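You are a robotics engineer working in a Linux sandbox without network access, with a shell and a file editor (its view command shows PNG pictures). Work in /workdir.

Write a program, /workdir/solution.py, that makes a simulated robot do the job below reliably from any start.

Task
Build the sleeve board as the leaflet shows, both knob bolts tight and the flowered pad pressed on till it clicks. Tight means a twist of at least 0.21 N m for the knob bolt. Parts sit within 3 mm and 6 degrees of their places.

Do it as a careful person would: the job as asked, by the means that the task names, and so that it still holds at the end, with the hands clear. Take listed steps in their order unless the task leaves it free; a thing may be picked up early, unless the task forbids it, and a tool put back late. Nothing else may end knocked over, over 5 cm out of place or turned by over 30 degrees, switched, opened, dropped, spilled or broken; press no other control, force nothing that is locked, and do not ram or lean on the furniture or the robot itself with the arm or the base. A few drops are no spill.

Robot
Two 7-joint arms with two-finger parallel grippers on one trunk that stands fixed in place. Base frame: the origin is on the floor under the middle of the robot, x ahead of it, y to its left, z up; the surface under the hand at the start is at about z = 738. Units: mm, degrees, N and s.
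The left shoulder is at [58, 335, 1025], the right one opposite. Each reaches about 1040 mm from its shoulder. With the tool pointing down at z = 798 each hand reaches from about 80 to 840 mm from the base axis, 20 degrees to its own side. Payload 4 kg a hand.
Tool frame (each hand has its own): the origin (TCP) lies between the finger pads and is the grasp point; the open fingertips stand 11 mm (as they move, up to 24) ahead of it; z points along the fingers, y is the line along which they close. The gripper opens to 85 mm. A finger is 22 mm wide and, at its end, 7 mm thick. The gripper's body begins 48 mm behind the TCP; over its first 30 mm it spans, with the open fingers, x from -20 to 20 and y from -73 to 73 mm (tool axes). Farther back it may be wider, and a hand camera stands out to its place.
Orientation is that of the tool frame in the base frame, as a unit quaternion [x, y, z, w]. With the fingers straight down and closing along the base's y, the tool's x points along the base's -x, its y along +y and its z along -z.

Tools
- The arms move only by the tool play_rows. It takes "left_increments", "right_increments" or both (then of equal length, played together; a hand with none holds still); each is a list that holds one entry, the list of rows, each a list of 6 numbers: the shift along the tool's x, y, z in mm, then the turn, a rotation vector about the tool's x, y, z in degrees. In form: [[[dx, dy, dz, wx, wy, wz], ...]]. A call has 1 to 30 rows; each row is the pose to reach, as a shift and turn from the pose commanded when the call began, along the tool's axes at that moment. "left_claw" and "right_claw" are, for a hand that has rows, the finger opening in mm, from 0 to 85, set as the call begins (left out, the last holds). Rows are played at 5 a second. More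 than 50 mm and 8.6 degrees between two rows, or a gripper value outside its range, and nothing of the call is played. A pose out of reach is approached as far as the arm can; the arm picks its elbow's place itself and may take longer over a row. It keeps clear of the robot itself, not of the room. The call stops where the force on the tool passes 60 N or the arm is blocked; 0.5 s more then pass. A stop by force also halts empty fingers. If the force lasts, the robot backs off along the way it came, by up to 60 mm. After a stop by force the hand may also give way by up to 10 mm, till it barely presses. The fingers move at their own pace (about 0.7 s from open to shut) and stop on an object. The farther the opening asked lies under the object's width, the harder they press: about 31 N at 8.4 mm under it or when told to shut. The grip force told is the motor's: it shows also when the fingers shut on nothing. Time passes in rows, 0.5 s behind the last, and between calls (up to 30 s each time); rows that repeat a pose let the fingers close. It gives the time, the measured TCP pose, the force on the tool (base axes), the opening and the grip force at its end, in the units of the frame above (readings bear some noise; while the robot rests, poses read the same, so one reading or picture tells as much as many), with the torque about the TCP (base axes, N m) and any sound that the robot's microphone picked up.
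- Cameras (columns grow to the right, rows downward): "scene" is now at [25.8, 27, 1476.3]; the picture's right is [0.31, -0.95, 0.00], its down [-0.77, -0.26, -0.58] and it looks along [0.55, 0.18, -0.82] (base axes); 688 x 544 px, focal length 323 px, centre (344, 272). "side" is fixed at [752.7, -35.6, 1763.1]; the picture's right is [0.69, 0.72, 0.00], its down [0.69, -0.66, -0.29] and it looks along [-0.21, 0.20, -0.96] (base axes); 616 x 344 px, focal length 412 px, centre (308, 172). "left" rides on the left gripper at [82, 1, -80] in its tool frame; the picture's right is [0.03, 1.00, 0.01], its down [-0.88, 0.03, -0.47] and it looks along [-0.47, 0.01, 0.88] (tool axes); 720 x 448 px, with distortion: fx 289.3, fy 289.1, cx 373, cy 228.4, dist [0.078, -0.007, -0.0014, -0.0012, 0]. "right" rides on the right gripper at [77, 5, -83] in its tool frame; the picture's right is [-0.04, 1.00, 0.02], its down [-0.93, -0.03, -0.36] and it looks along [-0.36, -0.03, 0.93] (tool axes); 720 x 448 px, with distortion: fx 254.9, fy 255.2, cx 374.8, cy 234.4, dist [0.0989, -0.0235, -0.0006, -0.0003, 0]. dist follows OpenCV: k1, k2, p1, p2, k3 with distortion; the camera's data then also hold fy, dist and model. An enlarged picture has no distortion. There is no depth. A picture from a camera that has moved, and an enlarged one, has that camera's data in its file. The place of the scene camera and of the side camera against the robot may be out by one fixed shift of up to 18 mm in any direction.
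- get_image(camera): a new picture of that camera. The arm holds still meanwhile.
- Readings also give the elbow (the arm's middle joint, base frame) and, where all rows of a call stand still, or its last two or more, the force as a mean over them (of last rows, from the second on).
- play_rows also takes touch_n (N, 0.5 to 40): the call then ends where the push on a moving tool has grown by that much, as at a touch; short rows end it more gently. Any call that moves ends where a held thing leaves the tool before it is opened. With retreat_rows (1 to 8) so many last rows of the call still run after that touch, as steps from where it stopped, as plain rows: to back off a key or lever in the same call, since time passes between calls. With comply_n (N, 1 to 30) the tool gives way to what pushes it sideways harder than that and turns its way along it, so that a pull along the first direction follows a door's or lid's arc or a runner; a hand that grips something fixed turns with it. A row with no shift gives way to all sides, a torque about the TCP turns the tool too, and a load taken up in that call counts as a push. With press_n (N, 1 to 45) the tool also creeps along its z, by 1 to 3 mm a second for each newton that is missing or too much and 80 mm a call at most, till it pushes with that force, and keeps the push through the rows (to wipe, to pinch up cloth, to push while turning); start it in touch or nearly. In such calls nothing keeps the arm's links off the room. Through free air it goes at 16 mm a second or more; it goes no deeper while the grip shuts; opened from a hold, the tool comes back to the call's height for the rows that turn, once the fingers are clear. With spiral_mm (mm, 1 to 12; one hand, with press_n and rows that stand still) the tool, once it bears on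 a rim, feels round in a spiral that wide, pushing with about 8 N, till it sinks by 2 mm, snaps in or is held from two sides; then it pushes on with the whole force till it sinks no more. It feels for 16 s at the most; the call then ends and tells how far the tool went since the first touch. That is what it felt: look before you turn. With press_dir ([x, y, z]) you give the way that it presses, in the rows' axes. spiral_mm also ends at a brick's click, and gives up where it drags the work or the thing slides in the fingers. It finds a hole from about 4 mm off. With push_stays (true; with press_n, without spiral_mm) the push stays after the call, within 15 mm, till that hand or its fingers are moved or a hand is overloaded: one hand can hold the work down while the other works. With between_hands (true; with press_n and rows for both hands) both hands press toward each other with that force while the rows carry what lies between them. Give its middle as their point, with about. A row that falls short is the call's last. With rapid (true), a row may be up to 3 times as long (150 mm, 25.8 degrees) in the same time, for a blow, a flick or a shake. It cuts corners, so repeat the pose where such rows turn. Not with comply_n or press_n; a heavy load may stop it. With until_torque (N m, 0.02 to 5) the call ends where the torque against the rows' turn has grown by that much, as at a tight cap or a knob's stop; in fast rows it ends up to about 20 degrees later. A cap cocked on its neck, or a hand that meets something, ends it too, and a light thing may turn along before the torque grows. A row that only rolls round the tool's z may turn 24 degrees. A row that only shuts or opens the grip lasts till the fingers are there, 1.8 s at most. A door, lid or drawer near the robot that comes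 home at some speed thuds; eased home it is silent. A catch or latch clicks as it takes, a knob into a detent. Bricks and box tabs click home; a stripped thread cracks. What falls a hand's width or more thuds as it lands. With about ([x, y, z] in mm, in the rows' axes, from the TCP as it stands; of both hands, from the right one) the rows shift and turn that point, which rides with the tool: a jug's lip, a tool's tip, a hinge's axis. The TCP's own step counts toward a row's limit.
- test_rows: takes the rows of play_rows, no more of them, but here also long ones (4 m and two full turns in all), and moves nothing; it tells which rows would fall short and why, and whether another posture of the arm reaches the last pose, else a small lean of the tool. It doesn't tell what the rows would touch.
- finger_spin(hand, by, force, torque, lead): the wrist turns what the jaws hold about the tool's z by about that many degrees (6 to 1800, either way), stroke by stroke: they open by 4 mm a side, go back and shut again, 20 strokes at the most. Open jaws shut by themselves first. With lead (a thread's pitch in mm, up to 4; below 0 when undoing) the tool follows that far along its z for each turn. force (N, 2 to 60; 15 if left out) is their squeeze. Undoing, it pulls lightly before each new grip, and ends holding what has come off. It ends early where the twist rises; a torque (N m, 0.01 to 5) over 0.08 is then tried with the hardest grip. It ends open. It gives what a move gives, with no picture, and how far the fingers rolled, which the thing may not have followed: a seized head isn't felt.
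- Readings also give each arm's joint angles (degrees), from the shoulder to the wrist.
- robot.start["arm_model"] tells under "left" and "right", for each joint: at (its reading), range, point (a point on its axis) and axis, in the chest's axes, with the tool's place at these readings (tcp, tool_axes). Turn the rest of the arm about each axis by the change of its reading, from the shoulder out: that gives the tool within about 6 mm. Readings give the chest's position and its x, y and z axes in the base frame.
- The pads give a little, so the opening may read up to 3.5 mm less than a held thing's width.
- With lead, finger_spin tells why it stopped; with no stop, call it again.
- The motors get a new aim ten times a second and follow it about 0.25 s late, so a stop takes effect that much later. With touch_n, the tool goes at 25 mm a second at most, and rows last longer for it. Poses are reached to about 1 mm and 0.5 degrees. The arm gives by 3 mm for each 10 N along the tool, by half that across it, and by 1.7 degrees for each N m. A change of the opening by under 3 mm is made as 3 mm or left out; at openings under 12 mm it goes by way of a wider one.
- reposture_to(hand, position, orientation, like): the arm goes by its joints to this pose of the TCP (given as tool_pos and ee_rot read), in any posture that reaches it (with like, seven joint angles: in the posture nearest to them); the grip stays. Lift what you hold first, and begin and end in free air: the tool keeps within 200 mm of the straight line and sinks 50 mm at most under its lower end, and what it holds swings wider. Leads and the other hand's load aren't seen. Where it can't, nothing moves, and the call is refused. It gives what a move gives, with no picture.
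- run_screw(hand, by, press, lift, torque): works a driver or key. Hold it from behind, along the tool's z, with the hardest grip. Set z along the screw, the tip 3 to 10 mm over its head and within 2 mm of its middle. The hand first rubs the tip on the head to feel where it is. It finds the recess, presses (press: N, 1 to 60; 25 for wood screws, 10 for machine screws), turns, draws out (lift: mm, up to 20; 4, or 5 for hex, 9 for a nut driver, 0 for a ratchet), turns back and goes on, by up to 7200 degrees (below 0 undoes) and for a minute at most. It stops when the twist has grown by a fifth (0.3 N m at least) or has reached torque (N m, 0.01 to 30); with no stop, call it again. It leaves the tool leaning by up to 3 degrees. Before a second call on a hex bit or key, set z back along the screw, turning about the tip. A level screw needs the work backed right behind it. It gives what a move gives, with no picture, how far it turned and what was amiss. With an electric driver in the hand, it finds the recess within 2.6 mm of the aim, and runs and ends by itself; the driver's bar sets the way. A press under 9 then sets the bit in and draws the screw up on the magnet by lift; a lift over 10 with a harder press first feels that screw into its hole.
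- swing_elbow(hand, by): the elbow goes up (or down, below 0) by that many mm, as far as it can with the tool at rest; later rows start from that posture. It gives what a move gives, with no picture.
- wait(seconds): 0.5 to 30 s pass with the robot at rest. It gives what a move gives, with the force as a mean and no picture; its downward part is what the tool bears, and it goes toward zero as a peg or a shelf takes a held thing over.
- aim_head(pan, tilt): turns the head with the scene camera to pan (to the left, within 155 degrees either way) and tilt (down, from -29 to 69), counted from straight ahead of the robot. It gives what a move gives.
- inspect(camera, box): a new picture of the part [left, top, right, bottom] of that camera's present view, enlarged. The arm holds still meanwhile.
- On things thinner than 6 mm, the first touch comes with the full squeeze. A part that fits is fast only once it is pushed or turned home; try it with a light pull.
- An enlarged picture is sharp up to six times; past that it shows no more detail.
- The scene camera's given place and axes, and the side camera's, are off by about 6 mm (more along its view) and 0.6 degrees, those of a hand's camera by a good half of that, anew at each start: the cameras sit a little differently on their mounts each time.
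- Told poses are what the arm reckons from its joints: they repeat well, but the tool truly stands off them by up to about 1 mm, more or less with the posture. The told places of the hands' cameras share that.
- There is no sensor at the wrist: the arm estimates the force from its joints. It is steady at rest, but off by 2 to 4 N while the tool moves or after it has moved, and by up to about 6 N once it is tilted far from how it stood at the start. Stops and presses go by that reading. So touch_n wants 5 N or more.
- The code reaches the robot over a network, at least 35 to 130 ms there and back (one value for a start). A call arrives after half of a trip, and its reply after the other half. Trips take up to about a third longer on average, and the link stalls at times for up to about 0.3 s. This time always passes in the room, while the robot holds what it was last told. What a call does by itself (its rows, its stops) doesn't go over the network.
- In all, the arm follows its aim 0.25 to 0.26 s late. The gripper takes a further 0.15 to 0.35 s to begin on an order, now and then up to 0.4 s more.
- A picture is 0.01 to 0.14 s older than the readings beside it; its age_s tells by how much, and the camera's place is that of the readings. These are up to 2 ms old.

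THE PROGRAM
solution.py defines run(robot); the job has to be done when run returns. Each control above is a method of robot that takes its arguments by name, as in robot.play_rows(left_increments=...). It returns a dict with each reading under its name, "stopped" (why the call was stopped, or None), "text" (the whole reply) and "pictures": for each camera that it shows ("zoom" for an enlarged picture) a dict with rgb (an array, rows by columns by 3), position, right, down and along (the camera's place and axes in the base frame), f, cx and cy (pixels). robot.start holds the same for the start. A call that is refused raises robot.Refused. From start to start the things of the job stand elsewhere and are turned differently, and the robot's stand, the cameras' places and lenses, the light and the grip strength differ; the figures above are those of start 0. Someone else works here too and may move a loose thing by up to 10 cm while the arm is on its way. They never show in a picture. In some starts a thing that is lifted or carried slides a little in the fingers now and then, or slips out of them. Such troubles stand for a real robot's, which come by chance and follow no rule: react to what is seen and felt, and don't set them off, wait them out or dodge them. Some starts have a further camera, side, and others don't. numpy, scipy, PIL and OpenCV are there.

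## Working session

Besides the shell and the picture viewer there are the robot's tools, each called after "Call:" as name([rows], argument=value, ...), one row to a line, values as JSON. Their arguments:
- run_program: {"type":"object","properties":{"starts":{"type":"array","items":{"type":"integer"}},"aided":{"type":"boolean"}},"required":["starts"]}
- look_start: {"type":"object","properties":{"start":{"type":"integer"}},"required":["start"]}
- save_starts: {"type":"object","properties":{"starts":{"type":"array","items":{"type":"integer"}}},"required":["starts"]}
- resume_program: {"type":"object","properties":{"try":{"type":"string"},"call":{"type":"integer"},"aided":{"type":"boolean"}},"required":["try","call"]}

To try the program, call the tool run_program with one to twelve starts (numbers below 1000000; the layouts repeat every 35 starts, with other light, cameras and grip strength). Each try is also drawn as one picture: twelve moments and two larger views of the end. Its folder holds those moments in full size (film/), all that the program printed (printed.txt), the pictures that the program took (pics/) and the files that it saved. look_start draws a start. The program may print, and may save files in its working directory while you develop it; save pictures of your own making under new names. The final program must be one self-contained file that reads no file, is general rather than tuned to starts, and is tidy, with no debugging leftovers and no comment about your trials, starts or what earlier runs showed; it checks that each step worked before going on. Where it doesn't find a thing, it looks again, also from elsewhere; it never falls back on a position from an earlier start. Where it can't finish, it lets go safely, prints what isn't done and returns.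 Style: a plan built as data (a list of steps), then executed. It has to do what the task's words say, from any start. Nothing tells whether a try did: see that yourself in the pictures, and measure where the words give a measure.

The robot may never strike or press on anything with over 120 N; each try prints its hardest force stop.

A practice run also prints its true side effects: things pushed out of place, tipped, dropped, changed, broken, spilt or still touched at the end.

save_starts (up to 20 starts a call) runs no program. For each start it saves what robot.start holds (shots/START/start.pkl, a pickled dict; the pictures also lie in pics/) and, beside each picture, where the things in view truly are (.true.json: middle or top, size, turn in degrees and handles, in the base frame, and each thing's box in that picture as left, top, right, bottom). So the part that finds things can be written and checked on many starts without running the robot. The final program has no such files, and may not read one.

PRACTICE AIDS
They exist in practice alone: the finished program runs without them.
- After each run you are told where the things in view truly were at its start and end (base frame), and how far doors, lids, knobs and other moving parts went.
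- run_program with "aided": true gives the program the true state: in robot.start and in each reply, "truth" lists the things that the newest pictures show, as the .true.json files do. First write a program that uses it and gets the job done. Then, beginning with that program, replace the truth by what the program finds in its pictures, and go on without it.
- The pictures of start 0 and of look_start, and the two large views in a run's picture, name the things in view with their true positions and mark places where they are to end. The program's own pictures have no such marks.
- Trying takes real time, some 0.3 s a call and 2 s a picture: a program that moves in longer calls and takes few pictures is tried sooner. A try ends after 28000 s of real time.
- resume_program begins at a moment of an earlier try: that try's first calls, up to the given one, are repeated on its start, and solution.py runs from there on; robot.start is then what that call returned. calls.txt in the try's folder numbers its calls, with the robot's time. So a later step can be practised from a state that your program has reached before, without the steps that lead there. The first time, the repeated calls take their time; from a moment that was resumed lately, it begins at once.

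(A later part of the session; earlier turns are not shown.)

```bash
cd /workdir && cat src/60_grasp.py src/70_survey.py
```

```text
# ---------------------------------------------------------------- choosing a hand and a grasp

@dataclass
class Grasp:
    tool: np.ndarray       # where the tool takes the thing
    grip: np.ndarray       # the thing's pose in the tool frame
    width: float
    cost: float


@dataclass
class Transfer:
    arm: Arm
    grasp: Grasp
    opening: float         # of the fingers as they come down
    goal: np.ndarray       # the thing's pose where it is let go
    cost: float


def pinch(point, yaw, pitch, roll, sink, width):
    """The tool pose whose pads close on `point` and reach `sink` below it."""
    cos, sin = np.cos(np.radians(pitch)), max(abs(np.sin(np.radians(pitch))), 1e-6)
    chord = min(22 / cos, sink / (sin * cos))
    ahead = 1 if pitch >= 0 else -1
    lowest = np.array([-ahead * (chord / 2 - sink * sin / cos), 0, sink])
    R = rot(Y * pitch)
    return pose(downward(yaw) @ rot(X * roll), point) @ pose(R, lowest - R @ (-11 * ahead, 0, fingertip(width)))


def grasps(thing, makeshift=False):
    """The ways to take a thing as it lies, each with a cost for how unsure it is.

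    Makeshift grasps are good enough to move the thing on the table, not to fit it.
    """
    def grasp(held, local, yaw, pitch, sink, width, cost, roll=0):
        """Yaw and pitch count in the thing's frame; for a lying rod, from its heading."""
        frame = held.pose
        if held.kind in ("dowel", "bolt") and held.lies:
            frame = flat(0, 0, 0, heading(-held.pose[:3, 2]))
        point = apply(inverse(frame), held.point(local))
        tool = frame @ pinch(point, yaw, pitch, roll, sink * thing.scale, width * thing.scale)
        return Grasp(tool, inverse(tool) @ held.pose, width * thing.scale, cost)

    all_round = range(0, 360, 15)
    if thing.kind == "washer":
        for yaw, pitch in itertools.product(all_round, spread(30, 7.5)):
            yield grasp(thing, (0, 0, 1.5), yaw, pitch, 4 + min(abs(pitch) / 7, 3), 24, abs(pitch) / 15)
        for yaw in all_round:
            yield grasp(thing, (0, 0, 1.5), yaw, 0, 2.2, 24, 1)
    elif thing.kind == "dowel" and not thing.lies:
        for yaw, pitch in itertools.product(all_round, spread(45, 15)):
            yield grasp(thing, (0, 0, 30), yaw, pitch, 12, 12, (pitch / 40) ** 2)
    elif thing.kind == "dowel":
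        upended = thing.at(thing.pose @ pose(rot(X * 180), Z * DOWEL_H * thing.scale))
        for held, pitch, z, sink in itertools.product((thing, upended), spread(60, 15), (28, 33), (4.7, 8)):
            cost = (pitch / 60) ** 2 + ((held.tilt - pitch) / 60) ** 2 + (z - 28) / 20 + (8 - sink) / 10
            yield grasp(held, (0, 0, z), 0, pitch, sink, 12, cost)
            yield grasp(held, (0, 0, z), 180, -pitch, sink, 12, cost + 0.5)
    elif thing.kind == "bolt" and not thing.lies:
        for yaw, pitch in itertools.product(all_round, (-45, -30)):
            yield grasp(thing, KNOB, yaw, pitch, 11, 29, 0)
    elif thing.kind == "bolt":
        for pitch, sink, off in itertools.product(range(-60 if makeshift else 0, 71, 10), (11, 7), (0, 5)):
            cost = (pitch / 80 if makeshift else (pitch - 45) / 25) ** 2 + (11 - sink) / 8 + off / 8
            yield grasp(thing, KNOB - Z * off, 0, pitch, sink, 29, cost)
            yield grasp(thing, KNOB - Z * off, 180, -pitch, sink, 29, cost + (0.2 if makeshift else 3))
        crown = thing.local(thing.point(KNOB) + Z * 9)
        for pitch, way in itertools.product(spread(60, 15), (1, -1) if makeshift else ()):
            yield grasp(thing, crown, 90 * way, pitch, 3.5, KNOB_H, 0.8 + (pitch / 80) ** 2, way * (thing.tilt - 90))
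            if -50 < pitch < 20:
                yield grasp(thing, (0, 0, 66), 90 - 90 * way, way * pitch, 4, 5.7, 1 + (pitch / 80) ** 2)
    else:
        middle, z, sink, width, taper = {"riser": (67, 48, 13, 43.6, 0), "board": (133, 10, 8, 60.7, 0.094),
                                         "pad": (200, 9, 7, 53.7, 0.095)}[thing.kind]
        for yaw, pitch, off, roll in itertools.product((0, 180), spread(45, 15), spread(30, 15), spread(8, 4)):
            cost = (pitch / 40) ** 2 + (off / 25) ** 2 + abs(roll) / 3
            yield grasp(thing, (middle + off, 0, z), yaw, pitch, sink - 0.55 * abs(roll), width - taper * off, cost, roll)
        if makeshift and thing.kind == "board":
            for yaw, pitch in itertools.product(all_round, (15, 30, 45)):
                yield grasp(thing, (STUDS[0], 0, BOARD_H + 3), yaw, pitch, 2.2, 7.5, 3 + (pitch / 40) ** 2)


def spun(goal, thing_pose, tilt=0.0, turns=range(0, 360, 15)):
    """The thing on the goal's origin with its axis at this tilt, in these turns about the vertical."""
    axis = thing_pose[:3, 2]
    wanted = Z * np.cos(np.radians(tilt)) + towards(heading(axis)) * np.sin(np.radians(tilt))
    R = rot(swing(axis, wanted)) @ thing_pose[:3, :3]
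    return [pose(rot(Z * yaw) @ R, goal[:3, 3]) for yaw in turns]


def best_transfer(bench, thing, goals, makeshift=False):
    """The surest way for one hand to take the thing to one of goals(its pose), or None."""
    def crowding(room):
        return np.inf if room < 0.8 else max(0.0, 1 - room / 5) ** 2

    def picking(arm, grasp):
        tool = shifted(grasp.tool, Z * 2.5 * (thing.kind == "washer"))
        shut = bench.hand_room(arm, tool, grasp.width, [thing])
        options = [(crowding(min(shut, bench.hand_room(arm, tool, grasp.width + gap, [thing]))) + extra,
                    grasp.width + gap) for gap, extra in ((18, 0), (12, 0.15), (7, 0.5)) if shut > 0]
        return min(options, default=(np.inf, 0))

    rooms = {}

    def placing(arm, tool, width):
        key = arm.name, round(width), (tool * (20, 20, 20, 0.5)).round().astype(int).tobytes()
        if key not in rooms:
            raised = shifted(tool, Z * 4)
            rooms[key] = min(bench.hand_room(arm, raised, width + gap, [thing]) for gap in (0, 14))
        return crowding(rooms[key])

    choices = list(grasps(thing, makeshift))
    tools = np.array([grasp.tool for grasp in choices])
    ranked = [(strain + grasp.cost + 0.1 * norm(grasp.tool[:3, 0] - arm.tool[:3, 0]), arm, grasp)
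              for arm in bench.rig.arms for grasp, strain in zip(choices, arm.strain(tools))]
    best = Transfer(None, None, 0, None, np.inf)
    for cost, arm, grasp in sorted(ranked, key=lambda entry: entry[0]):
        if cost >= best.cost:
            break
        ends = np.array(goals(grasp.tool @ grasp.grip))
        end_tools = ends @ inverse(grasp.grip)
        strains = np.maximum(arm.strain(end_tools), arm.strain(pose(p=Z * 30) @ end_tools))
        if cost + strains.min() >= best.cost:
            continue
        crowded, opening = picking(arm, grasp)
        for i in strains.argsort():
            total = cost + crowded + strains[i]
            if total < best.cost:
                total += placing(arm, end_tools[i], grasp.width)
                total += 0.05 * norm(end_tools[i, :3, 0] - grasp.tool[:3, 0])
            if total < best.cost:
                best = Transfer(arm, grasp, opening, ends[i], total)
    return best if best.arm else None


def stopover(bench, thing, goals, limit=np.inf):
    """Goals on the bare table from which the thing gets to its place at a cost under `limit`, or None."""
    def resting(thing_pose):
        poses = np.array(spun(np.eye(4), thing_pose, LYING_BOLT * (thing.kind == "bolt")))
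        for T in poses:
            T[:3, 3] = -np.r_[thing.at(T).centre[:2], -3 * thing.scale * (thing.kind == "bolt") - 0.5]
        return poses

    def moved(poses, spots):
        return (np.array([pose(p=spot) for spot in spots])[:, None] @ poses).reshape(-1, 4, 4)

    spots = box(range(280, 800, 30), range(-450, 600, 30), [bench.level])
    spots = spots[[bench.inland(spot) > 45 and bench.room(spot[None] + Z * 17, but=[thing]) > 16 for spot in spots]]
    laid = resting(thing.pose)
    poses = moved(laid, spots)
    costs = 0.5 * np.maximum(0, 1 - np.repeat(bench.inland(spots), len(laid)) / 100)
    onward, hither = [np.full(len(poses), np.inf)], [np.full(len(poses), np.inf)]
    for arm in bench.rig.arms:
        for grasp in grasps(thing.at(laid[0])):
            if grasp.cost < 1.5:
                end = arm.strain(np.array(goals(grasp.tool @ grasp.grip)) @ inverse(grasp.grip)).min()
                onward.append(grasp.cost + end + arm.strain(poses @ inverse(grasp.grip)))
        usable = [(grasp.cost + arm.strain(grasp.tool[None])[0], grasp) for grasp in grasps(thing, True)]
        for cost, grasp in sorted(usable, key=lambda entry: entry[0])[:40]:
            hither.append(cost + arm.strain(poses @ inverse(thing.pose) @ grasp.tool))
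    costs += np.min(onward, axis=0) + np.min(hither, axis=0) + norm(poses[:, :3, 3] - thing.pose[:3, 3]) / 2000
    start, best, trials = thing.pose, (np.inf, None), 0
    for i in costs.argsort()[:np.isfinite(costs).sum()]:
        points = thing.at(poses[i]).point(thing.shape.cloud[::5])
        if costs[i] + 0.8 > best[0] or trials > 40:
            break
        if bench.inland(points).min() < 15 or bench.room(points, but=[thing], table=False) < 18:
            continue

        def there(thing_pose, i=i):
            if thing.kind == "bolt":
                return spun(poses[i], thing_pose, LYING_BOLT, [heading(poses[i, :3, 2]) - heading(thing_pose[:3, 2])])
            return spun(poses[i], thing_pose) if thing.shape.is_round else [poses[i]]

        trials += 1
        first = best_transfer(bench, thing, there, True)
        thing.pose = poses[i]
        second = first and best_transfer(bench, thing, goals)
        thing.pose = start
        if second and second.cost < limit and first.cost + second.cost < best[0]:
            best = first.cost + second.cost, there
    return best[1]


# ---------------------------------------------------------------- finding the table and the parts

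LARGE = ("board", "plank", "riser", "stand", "pad")
KIT = {**dict.fromkeys(LARGE, 1), "washer": 2, "dowel": 4, "bolt": 2}
AREA = (200, 1020), (-620, 700)     # in which things are sought

# Which pixels may show a kind of thing, by brightness, redness and greenness against the table.
LOOKS = {
    "table": lambda light, red, green: (np.abs(light + 0.1) < 0.3) & (np.abs(red) < 0.09) & (np.abs(green) < 0.05),
    "leaflet": lambda light, red, green: (light > 0.2) & (np.abs(red - 0.12) < 0.16),
    "plank": lambda light, red, green: (light > -0.2) & (red > 0.3),
    "board": lambda light, red, green: (light > -0.25) & (red > 0.3),
    "riser": lambda light, red, green: (light < 0.1) & (red > 0.25),
    "stand": lambda light, red, green: (light < 0) & (red > 0.1),
    "pad": lambda light, red, green: (light > 0.2) | (red > 0.2) | (green > 0.12),
    "dowel": lambda light, red, green: red > 0.22,
    "washer": lambda light, red, green: (red < 0.12) & (green < 0.15) & (light > -0.45),
    "bolt": lambda light, red, green: (light < -0.35) & (red < 0.22),
}

# The round parts as cylinders (radius, from, to) on their axis; the first one has the colour above.
CYLINDERS = {"dowel": [(5.9, 0, DOWEL_H)], "washer": [(12, 0, WASHER_H)],
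             "bolt": [(KNOB_R - 1, SHAFT_L, SHAFT_L + KNOB_H), (2.85, 0, SHAFT_L - 10)]}

# How they are sought: the step between places, the tilts of the axis, the step between its headings.
ATTITUDES = {"dowel": (3, (0, 45, 68, 90), 24), "washer": (2.5, [0], 360), "bolt": (4, range(58, 123, 8), 5)}
SURE = {"dowel": 0.6, "washer": 0.72, "bolt": 0.57}     # scores that need no closer look


def raster(step, z):
    xs, ys = (np.arange(low, high, step) for low, high in AREA)
    return np.dstack([*np.meshgrid(xs, ys, indexing="ij"), np.full((len(xs), len(ys)), z)])


def looks_like(kind, view, points):
    """For each point, whether the picture has the colour of that kind of thing there."""
    return LOOKS[kind](*np.moveaxis(sample(view.colour, view.project(points)) - view.table_colour, -1, 0))


def morph(mask, operation, size):
    return cv2.morphologyEx(mask.astype(np.uint8), operation, cv2.getStructuringElement(cv2.MORPH_ELLIPSE, (size, size)))


def largest_patch(mask):
    labels = cv2.connectedComponents(morph(mask, cv2.MORPH_OPEN, 5))[1]
    return labels == 1 + np.bincount(labels.ravel(), minlength=2)[1:].argmax()


def find_table(bench, view):
    view.learn_table_colour(box(range(380, 800, 25), range(-350, 450, 25), [bench.level]))
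    spots = raster(3, bench.level)
    bare = looks_like("table", view, spots)
    light = sample(view.colour, view.project(spots))[..., 0]
    smooth = cv2.morphologyEx(light, cv2.MORPH_GRADIENT, np.ones((3, 3))) < 0.09
    top = largest_patch(morph(bare & smooth, cv2.MORPH_CLOSE, 2))
    if top.sum() < 10000:
        raise Trouble("the table is not in view")
    bench.edges = ConvexHull(spots[top][:, :2]).equations


def find_leaflet(bench, view):
    """The leaflet leans back from its lower edge; all the room behind that is kept clear of."""
    spots = raster(3, bench.level) + 150 * X
    white = looks_like("leaflet", view, spots) & (bench.inland(spots) > 0)
    white[white] = view.shows(spots[white], bench.things)
    sheet = spots[largest_patch(morph(white, cv2.MORPH_CLOSE, 3))]
    if len(sheet) < 500:
        return
    hull = ConvexHull(sheet[:, :2])
    lengths = norm(np.diff(sheet[hull.simplices], axis=1))[:, 0]
    frame = flat(0, 0, bench.level, heading(-hull.equations[(lengths * -hull.equations[:, 0] ** 5).argmax()]))
    local = apply(inverse(frame), sheet)
    front = local[:, 0].min()
    foot = local[local[:, 0] < front + 25, 1]
    sides = foot.min() - 5, foot.max() + 5
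    corners = np.vstack([box((front - 3, front + 220), sides, [0]), box((front + 130, front + 220), sides, [295])])
    bench.things.append(Thing("leaflet", Shape([Solid(corners, False)]), frame))


def take_peak(places, scores, radius):
    """The index of the best score; the scores round that place are struck out."""
    best = scores.argmax()
    scores[norm(places - places[best]) < radius] = -1
    return best


def flat_guesses(bench, kind, view, others):
    """Poses in which the upper outline of a large part lies on edges round its colour."""
    shape = SHAPES[kind]
    corners = shape.solids[0].corners
    top = corners[:, 2].max() * (0.6 if kind == "pad" else 1)
    rim = at_height(corners[ConvexHull(corners[:, :2]).vertices, :2] - shape.centre[:2], 0) * bench.scale
    spots = raster(5, bench.level + top * bench.scale)
    coloured = morph(looks_like(kind, view, spots), cv2.MORPH_CLOSE, 7)
    spots = spots[cv2.distanceTransform(coloured, cv2.DIST_L2, 3) * 5 > 0.55 * rim[:, 1].max()]
    spots = spots[(bench.inland(spots) > 0) & view.shows(spots - Z * top / 2, others)]
    points, tangents = along_loop(rim, 10, 44)
    turns = np.array([rot(Z * yaw).T for yaw in range(0, 360, 3)])
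    scores = np.zeros((len(spots), len(turns)))
    for first in range(0, len(spots), 40):
        some = slice(first, first + 40)
        scores[some] = view.agreement(spots[some, None, None] + points @ turns, tangents @ turns,
                                      3.5 / view.pixel_size(spots[first])).mean(-1)
    best_scores = scores.max(1)
    for _ in range(min(3, len(spots))):
        i = take_peak(spots, best_scores, 30)
        origin = pose(turns[scores[i].argmax()].T, spots[i]) @ pose(p=-np.r_[shape.centre[:2], top] * bench.scale)
        yield [turned(origin, Z * yaw, spots[i]) for yaw in range(0, 360, 90 if kind == "stand" else 180)]


def find_flat(bench, kind, views, unsized=False):
    """Adds a large part that lies on the table to the bench's things, if the views show it."""
    best, best_quality = None, 0.6
    for view, poses in ((view, poses) for view in views for poses in flat_guesses(bench, kind, view, bench.things)):
        for guess in poses:
            thing = Thing(kind, SHAPES[kind], guess, bench.scale)
            if unsized:
                thing = register(thing, view, 12, bench.things)
            else:
                search(thing, [view], 8, 3, bench.things)
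                fit([Body([thing], (5, 5, 0.1), (0.1, 0.1, 2))], [view], bench.things, (3, 2, 1, 0.5), slack=0)
            quality = match(thing, [view], bench.things)
            if quality > best_quality:
                best, best_quality = thing, quality
        if best_quality > 0.78:
            break
    bench.things += [best] * bool(best)


def relief(bench):
    """A function that gives the height of the table, or of the large part on it, under points."""
    corner = np.array(AREA)[:, 0]
    tops = np.zeros(np.ptp(AREA, axis=1)[::-1], np.float32)
    solids = [thing.point(solid.corners) for thing in bench.things if thing.kind in LARGE for solid in thing.shape.solids]
    for corners in sorted(solids, key=lambda corners: corners[:, 2].max()):
        footprint = cv2.convexHull((corners[:, :2] - corner).round().astype(np.int32))
        cv2.fillConvexPoly(tops, footprint, corners[:, 2].max() - bench.level)
    return lambda points: bench.level + sample(tops, points[..., :2] - corner)[..., 0]


class RodSearch:
    """Seeks round parts of one kind, resting in any way on the table or on a large part.

    A guess is the centre of the part's first cylinder and the direction of its axis.
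    """

    def __init__(self, bench, kind, views):
        self.bench, self.kind, self.views = bench, kind, views
        self.middle = np.mean(CYLINDERS[kind][0][1:]) * bench.scale
        self.cylinders = np.array(CYLINDERS[kind]) * bench.scale - (0, self.middle, self.middle)
        self.radius = self.cylinders[0, 0]
        outline = []
        for r, start, end in self.cylinders:
            outline += [((0, y, z), Z) for y in (-r, r) for z in np.linspace(start, end, int((end - start) / 9) + 3)[1:-1]]
            outline += [(r * towards(angle) + Z * (end if abs(angle) < 90 else start), towards(angle + 90))
                        for angle in (-50, -17, 17, 50, 130, 163, 197, 230) if r > 4]
        self.points, self.tangents = np.array(outline).transpose(1, 0, 2)

    def coloured(self, view, centres, radii=0.5):
        """The share of the picture round each centre that has the part's colour."""
        if view.table_colour is None:
            return np.ones(len(centres))
        probes = radii * self.radius * unit(box((-1, 1), (-1, 1), [0])) @ view.pose[:3, :3].T
        return looks_like(self.kind, view, centres[:, None] + probes).mean(1)

    def scores(self, centres, axes, tolerance, others):
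        """From 0 to 1 for each guess: how well its visible outline lies on edges round the right colour."""
        total, count = np.zeros((2, len(centres)))
        for view in self.views:
            sight = unit(centres - view.eye)
            across = unit(np.cross(axes, sight))
            frames = np.stack([np.cross(axes, across) * np.sign((axes * sight).sum(1))[:, None], across, axes], axis=1)
            points = centres[:, None] + self.points @ frames
            shown = central = view.shows(centres, others)[:, None] * np.ones(len(self.points))
            if len(centres) < 500:
                shown = view.shows(points.reshape(-1, 3) + 1.5 * Z, others).reshape(shown.shape)
            agreement = view.agreement(points, self.tangents @ frames, tolerance / view.pixel_size(centres.mean(0)))
            total += (shown * (agreement - 0.3 * central * (1 - self.coloured(view, centres))[:, None])).mean(1)
            count += shown.mean(1)
        return total / np.hypot(count, 0.8)

    def guesses(self):
        step, tilts, turn = ATTITUDES[self.kind]
        directions = [rot(Z * yaw) @ rot(Y * tilt) @ Z for tilt in tilts for yaw in range(0, 360, turn if tilt else 360)]
        ground = relief(self.bench)
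        spots = raster(step, 0).reshape(-1, 3)
        spots = spots[self.bench.inland(spots) > 5]
        spots[:, 2] = ground(spots) + (1 if self.kind == "washer" else 14)
        for leaflet in self.bench.loose("leaflet"):
            spots = spots[leaflet.distance(spots) > 12]
        votes, count = np.zeros((2, len(spots)))
        for view in self.views:
            size = int(2.6 * self.radius / view.pixel_size(spots.mean(0))) + 8
            busy = sample(cv2.blur(np.float32(norm(view.directions) > 0.4), (size, size)), view.project(spots))[:, 0]
            shown = view.shows(spots, self.bench.things)
            votes += shown * np.tanh(busy / 0.1) * self.coloured(view, spots) * (1 - 0.4 * self.coloured(view, spots, 1.7))
            count += shown
        votes /= np.hypot(count, 1.5)
        spots = spots[np.argsort(-votes)[:min(160000 // len(directions), (votes > 0.15).sum() + 1)]]
        centres, axes = np.repeat(spots, len(directions), axis=0), np.tile(directions, (len(spots), 1))
        down = unit(axes * axes[:, 2:] - Z)
        underside = (z * axes + r * down for r, start, end in self.cylinders
                     for z in np.linspace(start, end, int((end - start) / 8) + 2))
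        centres[:, 2] = np.max([ground(centres + offset) - offset[:, 2] for offset in underside], axis=0)
        return centres, axes, 0.6 * step

    def refine(self, centre, axis, others, reaches=(2.5, 1.8, 1.2, 0.8)):
        """The part that fits best near a guess, and its score."""
        chance = np.random.default_rng(0)
        for reach in reaches:
            moves = chance.normal(0, reach, (2, 300, 3)) * np.linspace(0, 1.3, 300)[:, None]
            tries = centre + moves[0], unit(axis + moves[1] / np.sqrt(20 * np.abs(self.cylinders).max()))
            scores = self.scores(*tries, 0.6 * reach, others)
            centre, axis = (values[scores.argmax()] for values in tries)
        placed = pose(rot(swing(Z, axis)), centre - axis * self.middle)
        thing = Thing(self.kind, SHAPES[self.kind], placed, self.bench.scale)
        overlap = max([3, *(-other.distance(thing.point(thing.shape.cloud)).min() for other in others)]) - 3
        twin = any(other.kind == self.kind and norm(other.centre - thing.centre) < 1.5 * self.radius for other in others)
        return thing, scores.max() - 0.1 * overlap - twin - thing.tilt / 300 * (self.kind == "washer")

    def __iter__(self):
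        """Yields likely parts with their scores, the surest first."""
        centres, axes, tolerance = self.guesses()
        things = self.bench.things
        scores = np.concatenate([self.scores(centres[i:i + 4000], axes[i:i + 4000], tolerance, things)
                                 for i in range(0, len(centres), 4000)])
        peaks = np.unique([take_peak(centres, scores, 0.7 * self.radius) for _ in range(200)])
        while len(peaks):
            scores, found = self.scores(centres[peaks], axes[peaks], tolerance, things), []
            while len(found) < 6 and all(score < SURE[self.kind] + 0.1 for _, score, _ in found):
                i = peaks[take_peak(centres[peaks], scores, self.radius)]
                found.append((*self.refine(centres[i], axes[i], things), i))
            thing, score, i = max(found, key=lambda entry: entry[1])
            if score < 0.3:
                return
            peaks = peaks[norm(centres[peaks] - centres[i]) > 1.5 * self.radius]
            yield thing, score


def settle(bench, thing):
    """Stands a nearly upright round part squarely on what is under it."""
    ground = relief(bench)(thing.point(at_height(circle(0, 0, 3, 6), 0))).max()
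    if not thing.lies and abs(thing.pose[2, 3] - ground) < 3.5:
        thing.pose = flat(*thing.centre[:2], ground)


def lacking(bench):
    return [kind for kind, count in KIT.items() if sum(thing.kind == kind for thing in bench.things) < count]


def take_stock(bench, views, leniency=0.0):
    """Adds the lacking things that the views show; returns places that deserve a closer look."""
    spots = raster(20, bench.level)
    for view in views:
        view.learn_table_colour(spots[bench.inland(spots) > 10], bench.things)
    for kind in lacking(bench):
        if kind in LARGE:
            find_flat(bench, kind, views)
    if not bench.loose("leaflet") and not leniency:
        find_leaflet(bench, views[0])
    groups = [[thing] for thing in bench.loose(*LARGE)] + [bench.built]
    fit([Body(group, (1, 1, 0.1), (0, 0, 0.5)) for group in groups], views, bench.things, (4, 3, 2, 1, 0.5))
    for view, thing in itertools.product(views, bench.besides(*bench.loose("leaflet"))):
        view.discount(thing, bench.things)
    hints = []
    for kind in (kind for kind in lacking(bench) if kind not in LARGE):
        for thing, score in itertools.islice(RodSearch(bench, kind, views), KIT[kind] + 2):
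            if score < SURE[kind] - leniency:
                hints.append((SURE[kind] - score, *thing.centre))
                continue
            settle(bench, thing)
            bench.things.append(thing)
            for view in views:
                view.discount(thing, bench.things)
            if kind not in lacking(bench):
                break
    return [np.array(hint[1:]) for hint in sorted(hints)]
```

```bash
cd /workdir && cat src/72_calibrate.py src/78_measure.py src/80_handling.py
```

```text
# ---------------------------------------------------------------- looking about

def looking_at(arm, point, yaw, pitch, distance, aside=0):
    """The tool pose that has the point so far ahead of the hand's camera, and so far to its right."""
    R = downward(yaw) @ rot(Y * pitch)
    return pose(R, point - R @ apply(arm.camera.seat, (aside, 0, distance)))


def lookout(bench, arm, point, turn, pitch, distance, aside):
    """A free pose like the one asked for, from which the hand looks down on the point, or None."""
    yaw = heading(point - arm.shoulder) + turn * arm.side
    for more_pitch, way in itertools.product((0, -20, 20), (1, -1)):
        tool = arm.within_reach(looking_at(arm, point, yaw, pitch + more_pitch, distance, way * aside), 705)
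        x, y, z = apply(inverse(tool @ arm.camera.seat), point)
        in_view = abs(x) < 0.8 * z and -0.5 * z < y < 0.2 * z
        if in_view and np.isfinite(arm.strain(tool[None])[0]) and bench.hand_room(arm, tool, 85) > 45:
            return tool
    return None


def go_looking(bench, arm, point, view_from):
    """Takes the hand to a lookout; False if there is none, or no way to it."""
    tool = lookout(bench, arm, point, *view_from)
    way = tool is not None and bench.way_to(arm, tool, 85)
    return bool(way) and not arm.play(way, 85)


def watch_from_aside(bench, arm, point):
    """Brings the hand's camera near the point, to look across the sight of the other one, if it can."""
    busy = bench.rig.other(arm)
    body, sight = busy.body(), unit(point - busy.camera.pose[:3, 3])
    tools = np.array([looking_at(arm, point, *view_from)
                      for view_from in itertools.product(range(0, 360, 15), (-40, -25, -10), (260, 330, 400))])
    eyes = (tools @ arm.camera.seat)[:, :3, 3]
    wrists = arm.to_wrist(tools) + arm.shoulder - busy.to_wrist(busy.tool) - busy.shoulder
    costs = arm.strain(tools) + 2 * (unit(point - eyes) @ sight) ** 2 + norm(point - eyes) / 400
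    costs[wrists[:, 1] * arm.side < 220] = np.inf
    for i in costs.argsort()[:np.isfinite(costs).sum()]:
        hidden = any(thing.hides(eyes[i], point[None], 1)[0] for thing in (body, *bench.loose("leaflet")))
        hand = apply(tools[i], arm.outside(85)[0][::5])
        if not hidden and body.distance(hand).min() > 80 and bench.hand_room(arm, tools[i], 85) > 50:
            way = bench.way_to(arm, tools[i], 85)
            if way:
                arm.play(way, 85)
                return


def views_of(bench, points, margin):
    """Enlarged pictures of the points from every camera that has a free sight of some of them."""
    points = np.atleast_2d(points)
    cameras = (bench.rig.head, *(arm.camera for arm in bench.rig.arms))
    return [camera.look(points, margin) for camera in cameras if camera.sees(points)]


def overview(bench, with_hands=True):
    """Sharp views of the whole table, with the arms out of the way."""
    rig = bench.rig
    for arm in rig.arms:
        bench.rest(arm)
    find_table(bench, rig.head.look())
    spots = raster(30, bench.level)
    table = spots[bench.inland(spots) > 0]
    views = [rig.head.mosaic(table)]
    find_table(bench, views[0])
    for arm in rig.arms if with_hands else ():
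        arm.set_fingers(85)
        views.append(arm.camera.mosaic(box((260, 900), (-520 * arm.side, 420 * arm.side), [bench.level]), (2, 2)))
    return views


def closer_look(bench, point):
    """Two views of the table round a point, by the nearer hand."""
    arm = bench.rig.nearest(point)
    bench.rest(bench.rig.other(arm))
    return [arm.camera.mosaic(point + box((-150, 150), (-150, 150), [0]), (2, 2))
            for view_from in ((-35, 35, 290, 110), (35, 35, 290, -110)) if go_looking(bench, arm, point, view_from)]


def relocate_work(bench, view):
    """Finds the plank again with all that sits on it."""
    others, on_plank = bench.besides(*bench.built), [inverse(bench.plank.pose) @ part.pose for part in bench.built]

    def move_to(plank_pose):
        for part, relative in zip(bench.built, on_plank):
            part.pose = plank_pose @ relative

    best = 0, bench.plank.pose
    for guess in itertools.chain([best[1]], itertools.chain.from_iterable(flat_guesses(bench, "plank", view, others))):
        move_to(guess)
        search(bench.plank, [view], 8, 3, bench.things)
        move_to(bench.plank.pose)
        fit([Body(bench.built, (5, 5, 0), (0, 0, 2))], [view], others, (3, 2, 1, 0.5), slack=0)
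        best = max(best, (match(bench.plank, [view], bench.things), bench.plank.pose), key=lambda entry: entry[0])
        if best[0] > 0.78:
            break
    move_to(best[1])
    if best[0] < 0.5:
        raise Trouble("the plank is not to be seen")


def survey(bench):
    """Finds all loose things anew, looking from nearer by for those that do not show at once."""
    views = overview(bench)
    raised = [thing for thing in bench.loose(*LARGE) if thing.pose[2, 3] > bench.level + 5]
    bench.things = bench.built + bench.loose("leaflet")
    bench.things += [thing for thing in raised if match(thing, views[:1], bench.things) > 0.6]
    relocate_work(bench, views[0])
    hints = take_stock(bench, views)
    regions, visited = list(box((450, 720), (-330, -30, 270, 500), [bench.level])), []
    while set(lacking(bench)) - {"stand"}:
        points = [point for point in hints[:3 * (len(visited) < 4)] + regions if bench.inland(point) > -60
                  and all(norm(point - seen) > 90 for seen in visited)]
        if not points:
            break
        visited.append(points[0])
        views = closer_look(bench, points[0])
        if views:
            take_stock(bench, views, 0.1)


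# ---------------------------------------------------------------- measuring the cameras' true places

CALIBRATION_VIEWS = ((-5, 25, 380, 0), (-100, 10, 220, 40), (-60, -15, 260, -110), (-30, 20, 230, 130),
                     (10, 25, 230, -130), (35, -10, 260, 110), (65, 25, 210, 0), (100, -5, 230, -40))


def calibrate_hand(bench, arm, sized):
    """Looks at a part from several sides; that gives its place and the camera's seat, and also
    the kit's scale and the table's height, unless they are known (`sized`).

    Returns the part as first believed and as measured.
    """
    def lookouts(thing, spot):
        return sum(lookout(bench, arm, thing.point(spot), *view_from) is not None for view_from in CALIBRATION_VIEWS)

    spots = {"plank": (60, 0, PLANK_H), "stand": (0, 0, 30), "board": (60, 0, BOARD_H)}
    rough = max(bench.loose(*spots), key=lambda thing: lookouts(thing, spots[thing.kind]) + (thing.kind == "plank")
                - norm(thing.point(spots[thing.kind]) - arm.shoulder) / 200)
    thing, spot, others = rough.at(rough.pose), np.array(spots[rough.kind]), bench.besides(rough)
    arm.camera.correction = np.eye(4)
    sightings = {}
    for view_from in CALIBRATION_VIEWS:
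        if go_looking(bench, arm, thing.point(spot), view_from):
            view = arm.camera.look(thing.point(spot), 100 if sightings else 190)
            copy = register(thing, view, 24 if sightings else 64, others * bool(sightings))
            if match(copy, [view]) > 0.6:
                thing = thing if sightings else copy
                sightings[view] = apply(inverse(view.pose), copy.point(spot)) / copy.scale
    while True:
        if len(sightings) < 4:
            raise Trouble(f"the {arm.name} camera does not find the {thing.kind}")
        views = list(sightings)
        rows = np.vstack([np.c_[view.told[:3, :3], view.told[:3, :3] @ sightings[view], -np.eye(3)] for view in views])
        eyes = np.ravel([-view.told[:3, 3] for view in views])
        trust = np.array([0.15, 0.15, 0.15, 2000 * sized, 0, 0, 3 * sized])
        expected = 0, 0, 0, bench.scale, 0, 0, bench.level + spot[2] * bench.scale
        answer = np.linalg.lstsq(np.vstack([rows, np.diag(trust)]), np.r_[eyes, trust * expected], rcond=None)[0]
        misses = norm((rows @ answer - eyes).reshape(-1, 3))
        if misses.max() < 5:
            break
        del sightings[views[misses.argmax()]]
    thing.scale = answer[3]
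    thing.pose = flat(*answer[4:], heading(thing.pose[:3, 0])) @ pose(p=-spot * thing.scale)
    for view in views:
        view.pose = view.told @ pose(p=answer[:3])
    fit([Body([thing], (5, 5, 0.2 if sized else 5), (0, 0, 1))], views, (), (3.5, 2.5, 1.5, 1, 0.6, 0.4, 0.3),
        scale=0.0005 if sized else 0.02, mount=(5, 0.4))
    if match(thing, views) < 0.6:
        raise Trouble(f"the pictures of the {thing.kind} disagree")
    seats = [inverse(view.told) @ view.pose for view in views]
    arm.camera.correction = pose(rot(np.mean([rotvec(T) for T in seats], axis=0)), np.mean(seats, axis=0)[:3, 3])
    if not sized:
        bench.level, bench.scale = thing.pose[2, 3], thing.scale
    bench.rest(arm)
    return rough, thing


def calibrate_head(bench, view, measured):
    """Finds the scene camera's true place from the parts that the hands' cameras have measured."""
    rough, exact = next(iter(measured.items()))
    before, growth = inverse(flat(*rough.pose[:3, 3], heading(rough.pose[:3, 0]))), exact.scale / rough.scale

    def corrected(T):
        return exact.pose @ pose((before @ T)[:3, :3], (before @ T)[:3, 3] * growth)

    view.pose, bodies = corrected(view.pose), []
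    for thing in bench.loose(*LARGE):
        T = measured[thing].pose if thing in measured else corrected(thing.pose)
        thing.pose, thing.scale = flat(*T[:2, 3], bench.level, heading(T[:3, 0])), bench.scale
        bodies.append(Body([thing], (0.05, 0.05, 0.05), (0, 0, 0.02)) if thing in measured
                      else Body([thing], (5, 5, 0.05), (0, 0, 1)))
    fit(bodies, [view], (), (5, 4, 3, 2, 1, 0.6, 0.4), mount=(10, 0.7))
    if np.mean([match(thing, [view]) for thing in bench.loose(*LARGE)]) < 0.6:
        raise Trouble("the scene camera's picture disagrees with those of the hands")
    bench.rig.head.correction = inverse(view.told) @ view.pose


def get_bearings(bench):
    """Finds the table and the large parts, and measures them and the cameras against each other."""
    rig = bench.rig
    bench.things, bench.plank, rig.head.correction = [], None, np.eye(4)
    rig.aim_head(4, 55)
    view = overview(bench, with_hands=False)[0]
    find_table(bench, view)
    for kind in LARGE:
        find_flat(bench, kind, [view], unsized=not bench.things)
        bench.scale = bench.things[0].scale if bench.things else bench.scale
    if not bench.loose("plank"):
        raise Trouble("the plank is not to be seen")
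    find_leaflet(bench, view)
    first, measured = rig.nearest(bench.loose("plank")[0].point(X * 60)), {}
    for arm in (first, rig.other(first)):
        measured.setdefault(*calibrate_hand(bench, arm, sized=bool(measured)))
    calibrate_head(bench, view, measured)
    bench.things = bench.loose(*LARGE)
    bench.plank = bench.loose("plank")[0]


# ---------------------------------------------------------------- measuring from near by

def some_points(thing):
    return thing.point(thing.shape.cloud[::len(thing.shape.cloud) // 40 + 1])


def borne_out(bench, thing, views):
    return match(thing, views, bench.things) > (0.33 if thing.kind == "bolt" else 0.5)


def turn_knob_to_match(bench, bolt, views):
    poses = [bolt.pose @ pose(rot(Z * angle)) for angle in spread(30, 12)]
    bolt.pose = max(poses, key=lambda T: match(bolt.at(T), views, bench.besides(bolt)))


def seek_rod(bench, thing, views, reaches):
    """Moves a round part to where it fits best near by, in any attitude."""
    rods, axis = RodSearch(bench, thing.kind, views), thing.pose[:3, 2]
    thing.pose = rods.refine(thing.pose[:3, 3] + axis * rods.middle, axis, bench.besides(thing), reaches)[0].pose
    if thing.kind == "bolt":
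        turn_knob_to_match(bench, thing, views)


def examine(bench, thing):
    """Measures a loose thing anew; it must be near where it was last seen."""
    views = views_of(bench, some_points(thing), 30)
    if thing.shape.is_round:
        seek_rod(bench, thing, views, (5, 4, 3) * thing.lies + (2.5, 1.8, 1.2, 0.8))
        settle(bench, thing)
    else:
        search(thing, views, 6, 6, bench.things)
    spin = {"bolt": 20, "dowel": 0, "washer": 0}.get(thing.kind, 3)
    if thing.tilt > 1:
        body = Body([thing], (3, 3, 3), (4, 4, spin), thing.pose[:3, :3])
    else:
        body = Body([thing], (4, 4, 0.3), (0.1, 0.1, spin))
    fit([body], views, bench.things, (2.5, 1.5, 1, 0.6, 0.4))
    if not borne_out(bench, thing, views):
        raise Trouble(f"the {thing.kind} is not where it was seen")


def follow_work(bench, views):
    """Measures where the work stands now; it must be near where it was."""
    fit([Body(bench.built, (3, 3, 0), (0, 0, 1))], views, bench.things, (3, 2, 1.2, 0.7))
    if not any(borne_out(bench, part, views) for part in (bench.deck, bench.plank)):
        raise Trouble("the work is not where it was seen")


def fit_with_work(bench, body, views):
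    """Fits a body together with the parts of the work, each of which has a little play."""
    parts = [Body([part], (0.4, 0.4, 0), (0, 0, 0.15 * (not part.shape.is_round)))
             for part in bench.built if part not in body.things]
    fit([body, *parts], views, bench.things, (2, 1.2, 0.8, 0.5, 0.3))


def measure_grip(bench, arm, point):
    """Sees how the held thing sits in the fingers, and where the work stands below it."""
    held, axes = arm.held, arm.tool[:3, :3]
    points = some_points(held)
    views = views_of(bench, np.vstack([points[norm((points - point)[:, :2]) < 130], point]), 35)
    follow_work(bench, views)
    pads = apply(arm.tool, Z * (fingertip(arm.opening) - 6))
    believed, results = held.pose, []
    for reach in (0, 4, 10):
        held.pose = believed
        if reach:
            search(held, views, reach, 2 * reach, bench.things, axes.T[[2, 0, 1]], pads)
        if held.kind == "bolt":
            seek_rod(bench, held, views, (2.5, 1.8, 1.2, 0.8)[3 * (not reach):])
        fit_with_work(bench, Body([held], (2, 0.5, 2), (1, 3, 1), axes, pads), views)
        results.append((match(held, views, bench.things), held.pose))
        if results[-1][0] > 0.8:
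            break
    held.pose = max(results, key=lambda result: result[0])[1]
    if not borne_out(bench, held, views):
        raise Trouble(f"the {held.kind} does not sit in the fingers as it should")
    arm.grip = inverse(arm.tool) @ held.pose


def measure_seated(bench, seat):
    """Measures a part on the work; True if it is in its seat, though perhaps not yet home."""
    part = bench.seated.pop(seat)
    try:
        heights = [bench.on_work(seat.x, z) for z in np.arange(seat.home, min(seat.mouth, seat.release + 7), 0.7)]
        poses = [spun(T, part.pose)[0] if part.shape.is_round else T for T in heights]
        part.pose = poses[len(poses) // 2]
        views = views_of(bench, some_points(part), 35)
        follow_work(bench, views)
        best_pose(part, views, poses, 1.0, bench.things)
        search(part, views, 4, 0, bench.things)
        if part.kind == "bolt":
            turn_knob_to_match(bench, part, views)
        play = 0.1 if part.kind == "washer" else 1.0
        fit_with_work(bench, Body([part], (1.5, 1.5, 2 * play), (play, play, 10 if part.kind == "bolt" else 1)), views)
        miss = norm((part.pose - bench.on_work(seat.x, 0))[:2, 3])
        return borne_out(bench, part, views) and miss < (5 if part.kind in ("bolt", "pad") else 3) and part.tilt < 10
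    finally:
        bench.seated[seat] = part


def confirm_seated(bench, seat):
    """Has a part that is not in its seat count as loose again."""
    point = bench.on_work(seat.x, seat.mouth)[:3, 3]
    for arm in bench.rig.arms:
        if apart(arm.tool, arm.watch) < 10:
            watch_from_aside(bench, arm, point)
    if not (measure_seated(bench, seat) or measure_seated(bench, seat)):
        del bench.seated[seat]
        raise Trouble(f"the {seat.kind} is not in its place")


# ---------------------------------------------------------------- taking, setting down, pushing

TOUCH = 6.0   # N


def lower(arm, goal):
    """Goes to the goal slowly; True if something was touched before it."""
    return bool(arm.line_to(goal, 4.5, touch_n=TOUCH))


def pick(bench, thing, goals, makeshift=False):
    """Takes the thing up with a grasp that suits one of the goals."""
    hover = None
    for _ in range(4):
        transfer = best_transfer(bench, thing, goals, makeshift)
        if not transfer:
            raise Trouble(f"no hand can take the {thing.kind} as it lies")
        arm, grasp = transfer.arm, transfer.grasp
        rise = max(bench.level + 95 - grasp.tool[2, 3], 40)
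        if hover is not None and apart(arm.tool, shifted(grasp.tool, Z * rise)) < 70:
            break
        hover = arm.within_reach(shifted(grasp.tool, Z * rise))
        bench.rest(bench.rig.other(arm))
        bench.travel(arm, hover, max(transfer.opening, 60))
        examine(bench, thing)
    else:
        raise Trouble(f"the {thing.kind} does not keep still")
    arm.line_to(shifted(grasp.tool, Z * 30), opening=transfer.opening, touch_n=2 * TOUCH)
    if lower(arm, shifted(grasp.tool, Z * 2)):
        raise Trouble(f"the fingers met something on their way to the {thing.kind}")
    arm.centre_on(grasp.tool, 0.5)
    arm.set_fingers(0)
    if not -4.5 < arm.opening - grasp.width < 3:
        raise Trouble(f"the fingers missed the {thing.kind}")
    arm.held, arm.taken_at, arm.grip = thing, arm.tool, inverse(arm.tool) @ grasp.tool @ grasp.grip
    arm.grip[1] = grasp.grip[1]
    arm.grip[:3, :3] = Rotation.from_matrix(arm.grip[:3, :3]).as_matrix()
    arm.play([arm.within_reach(shifted(arm.tool, Z * z)) for z in (2, 5, 10, 18, 28, 40)])
    return transfer


def let_go(arm):
    arm.held = None
    if arm.read("gripper_force") > 5:
        arm.set_fingers(arm.opening + 14)
    arm.rise(40)


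def set_down(bench, arm, tool):
    bench.travel(arm, arm.within_reach(shifted(tool, Z * 35)))
    lower(arm, tool)
    let_go(arm)


def push(arm, depth, force, home=np.inf):
    """Pushes straight down till the tool has sunk by `depth` or bears `force`, then eases off.

    Beyond `home`, it is enough that the force rises steeply.
    The arm bends sideways under the load; each step is aimed so as to make up for that.
    Returns how far the tool got.
    """
    start, rest, free = arm.tool[:3, 3], arm.force, 0
    for _ in range(70):
        sunk, load = start[2] - arm.tool[2, 3], arm.force - rest
        if sunk > home:
            force = min(force, load[2] + 18)
        if sunk > depth - 0.5 or load[2] > force:
            break
        free = (free + 1) * (load[2] < 2.5)
        drift = (start - arm.tool[:3, 3]) * (1, 1, 0)
        ahead = -Z * min(1.5 if free < 7 else 4, depth - sunk) if free else -arm.give() @ Z * 4.5
        held_back = norm(load[:2]) > 4 and drift @ load < 0
        if arm.play([shifted(arm.tool, ahead + (0 if held_back else 0.7) * drift)] * 2):
            break
    sunk = max(sunk, start[2] - arm.tool[2, 3])
    arm.shift(arm.give() @ Z * max(arm.force[2] - rest[2] - 2, 0))
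    return sunk


def fingertips_on(bench, arm, thing, local, opening=0, sink=0.01, pitches=(0, 15, -15, 30, -30)):
    """The cost and the tool pose with which a hand best brings its fingertips to a point of a thing."""
    angles = list(itertools.product(heading(arm.tool[:3, 0]) + np.arange(0, 360, 15), pitches))
    tools = np.array([pinch(thing.point(local), yaw, pitch, 0, sink, opening) for yaw, pitch in angles])
    costs = arm.strain(pose(p=Z * 10) @ tools) + [abs(pitch) / 20 + apart(tool, arm.tool) / 2000
                                                  for (_, pitch), tool in zip(angles, tools)]
    for i in costs.argsort()[:np.isfinite(costs).sum()]:
        if bench.hand_room(arm, tools[i], opening, [thing]) > 2:
            return costs[i], tools[i]
    return np.inf, None


def press(bench, part, local, home, force):
    """Presses a point of a part down to the height `home`; returns how far above that it stayed."""
    cost, tool, arm = min(((*fingertips_on(bench, arm, part, local), arm) for arm in bench.rig.arms),
                          key=lambda choice: choice[0])
    if np.isinf(cost):
        raise Trouble(f"no hand reaches the {part.kind} to press it")
    bench.rest(bench.rig.other(arm))
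    bench.travel(arm, arm.within_reach(shifted(tool, Z * 25)))
    arm.set_fingers(0)
    if lower(arm, shifted(tool, Z * 3)):
        arm.shift(Z * 5)
    arm.centre_on(shifted(tool, Z * (arm.tool[2, 3] - tool[2, 3])), 0.7)
    way = arm.tool[2, 3] - tool[2, 3] + part.point(local)[2] - home
    sunk = push(arm, way + 6, force, way)
    arm.rise(22 + sunk)
    return way - sunk
```

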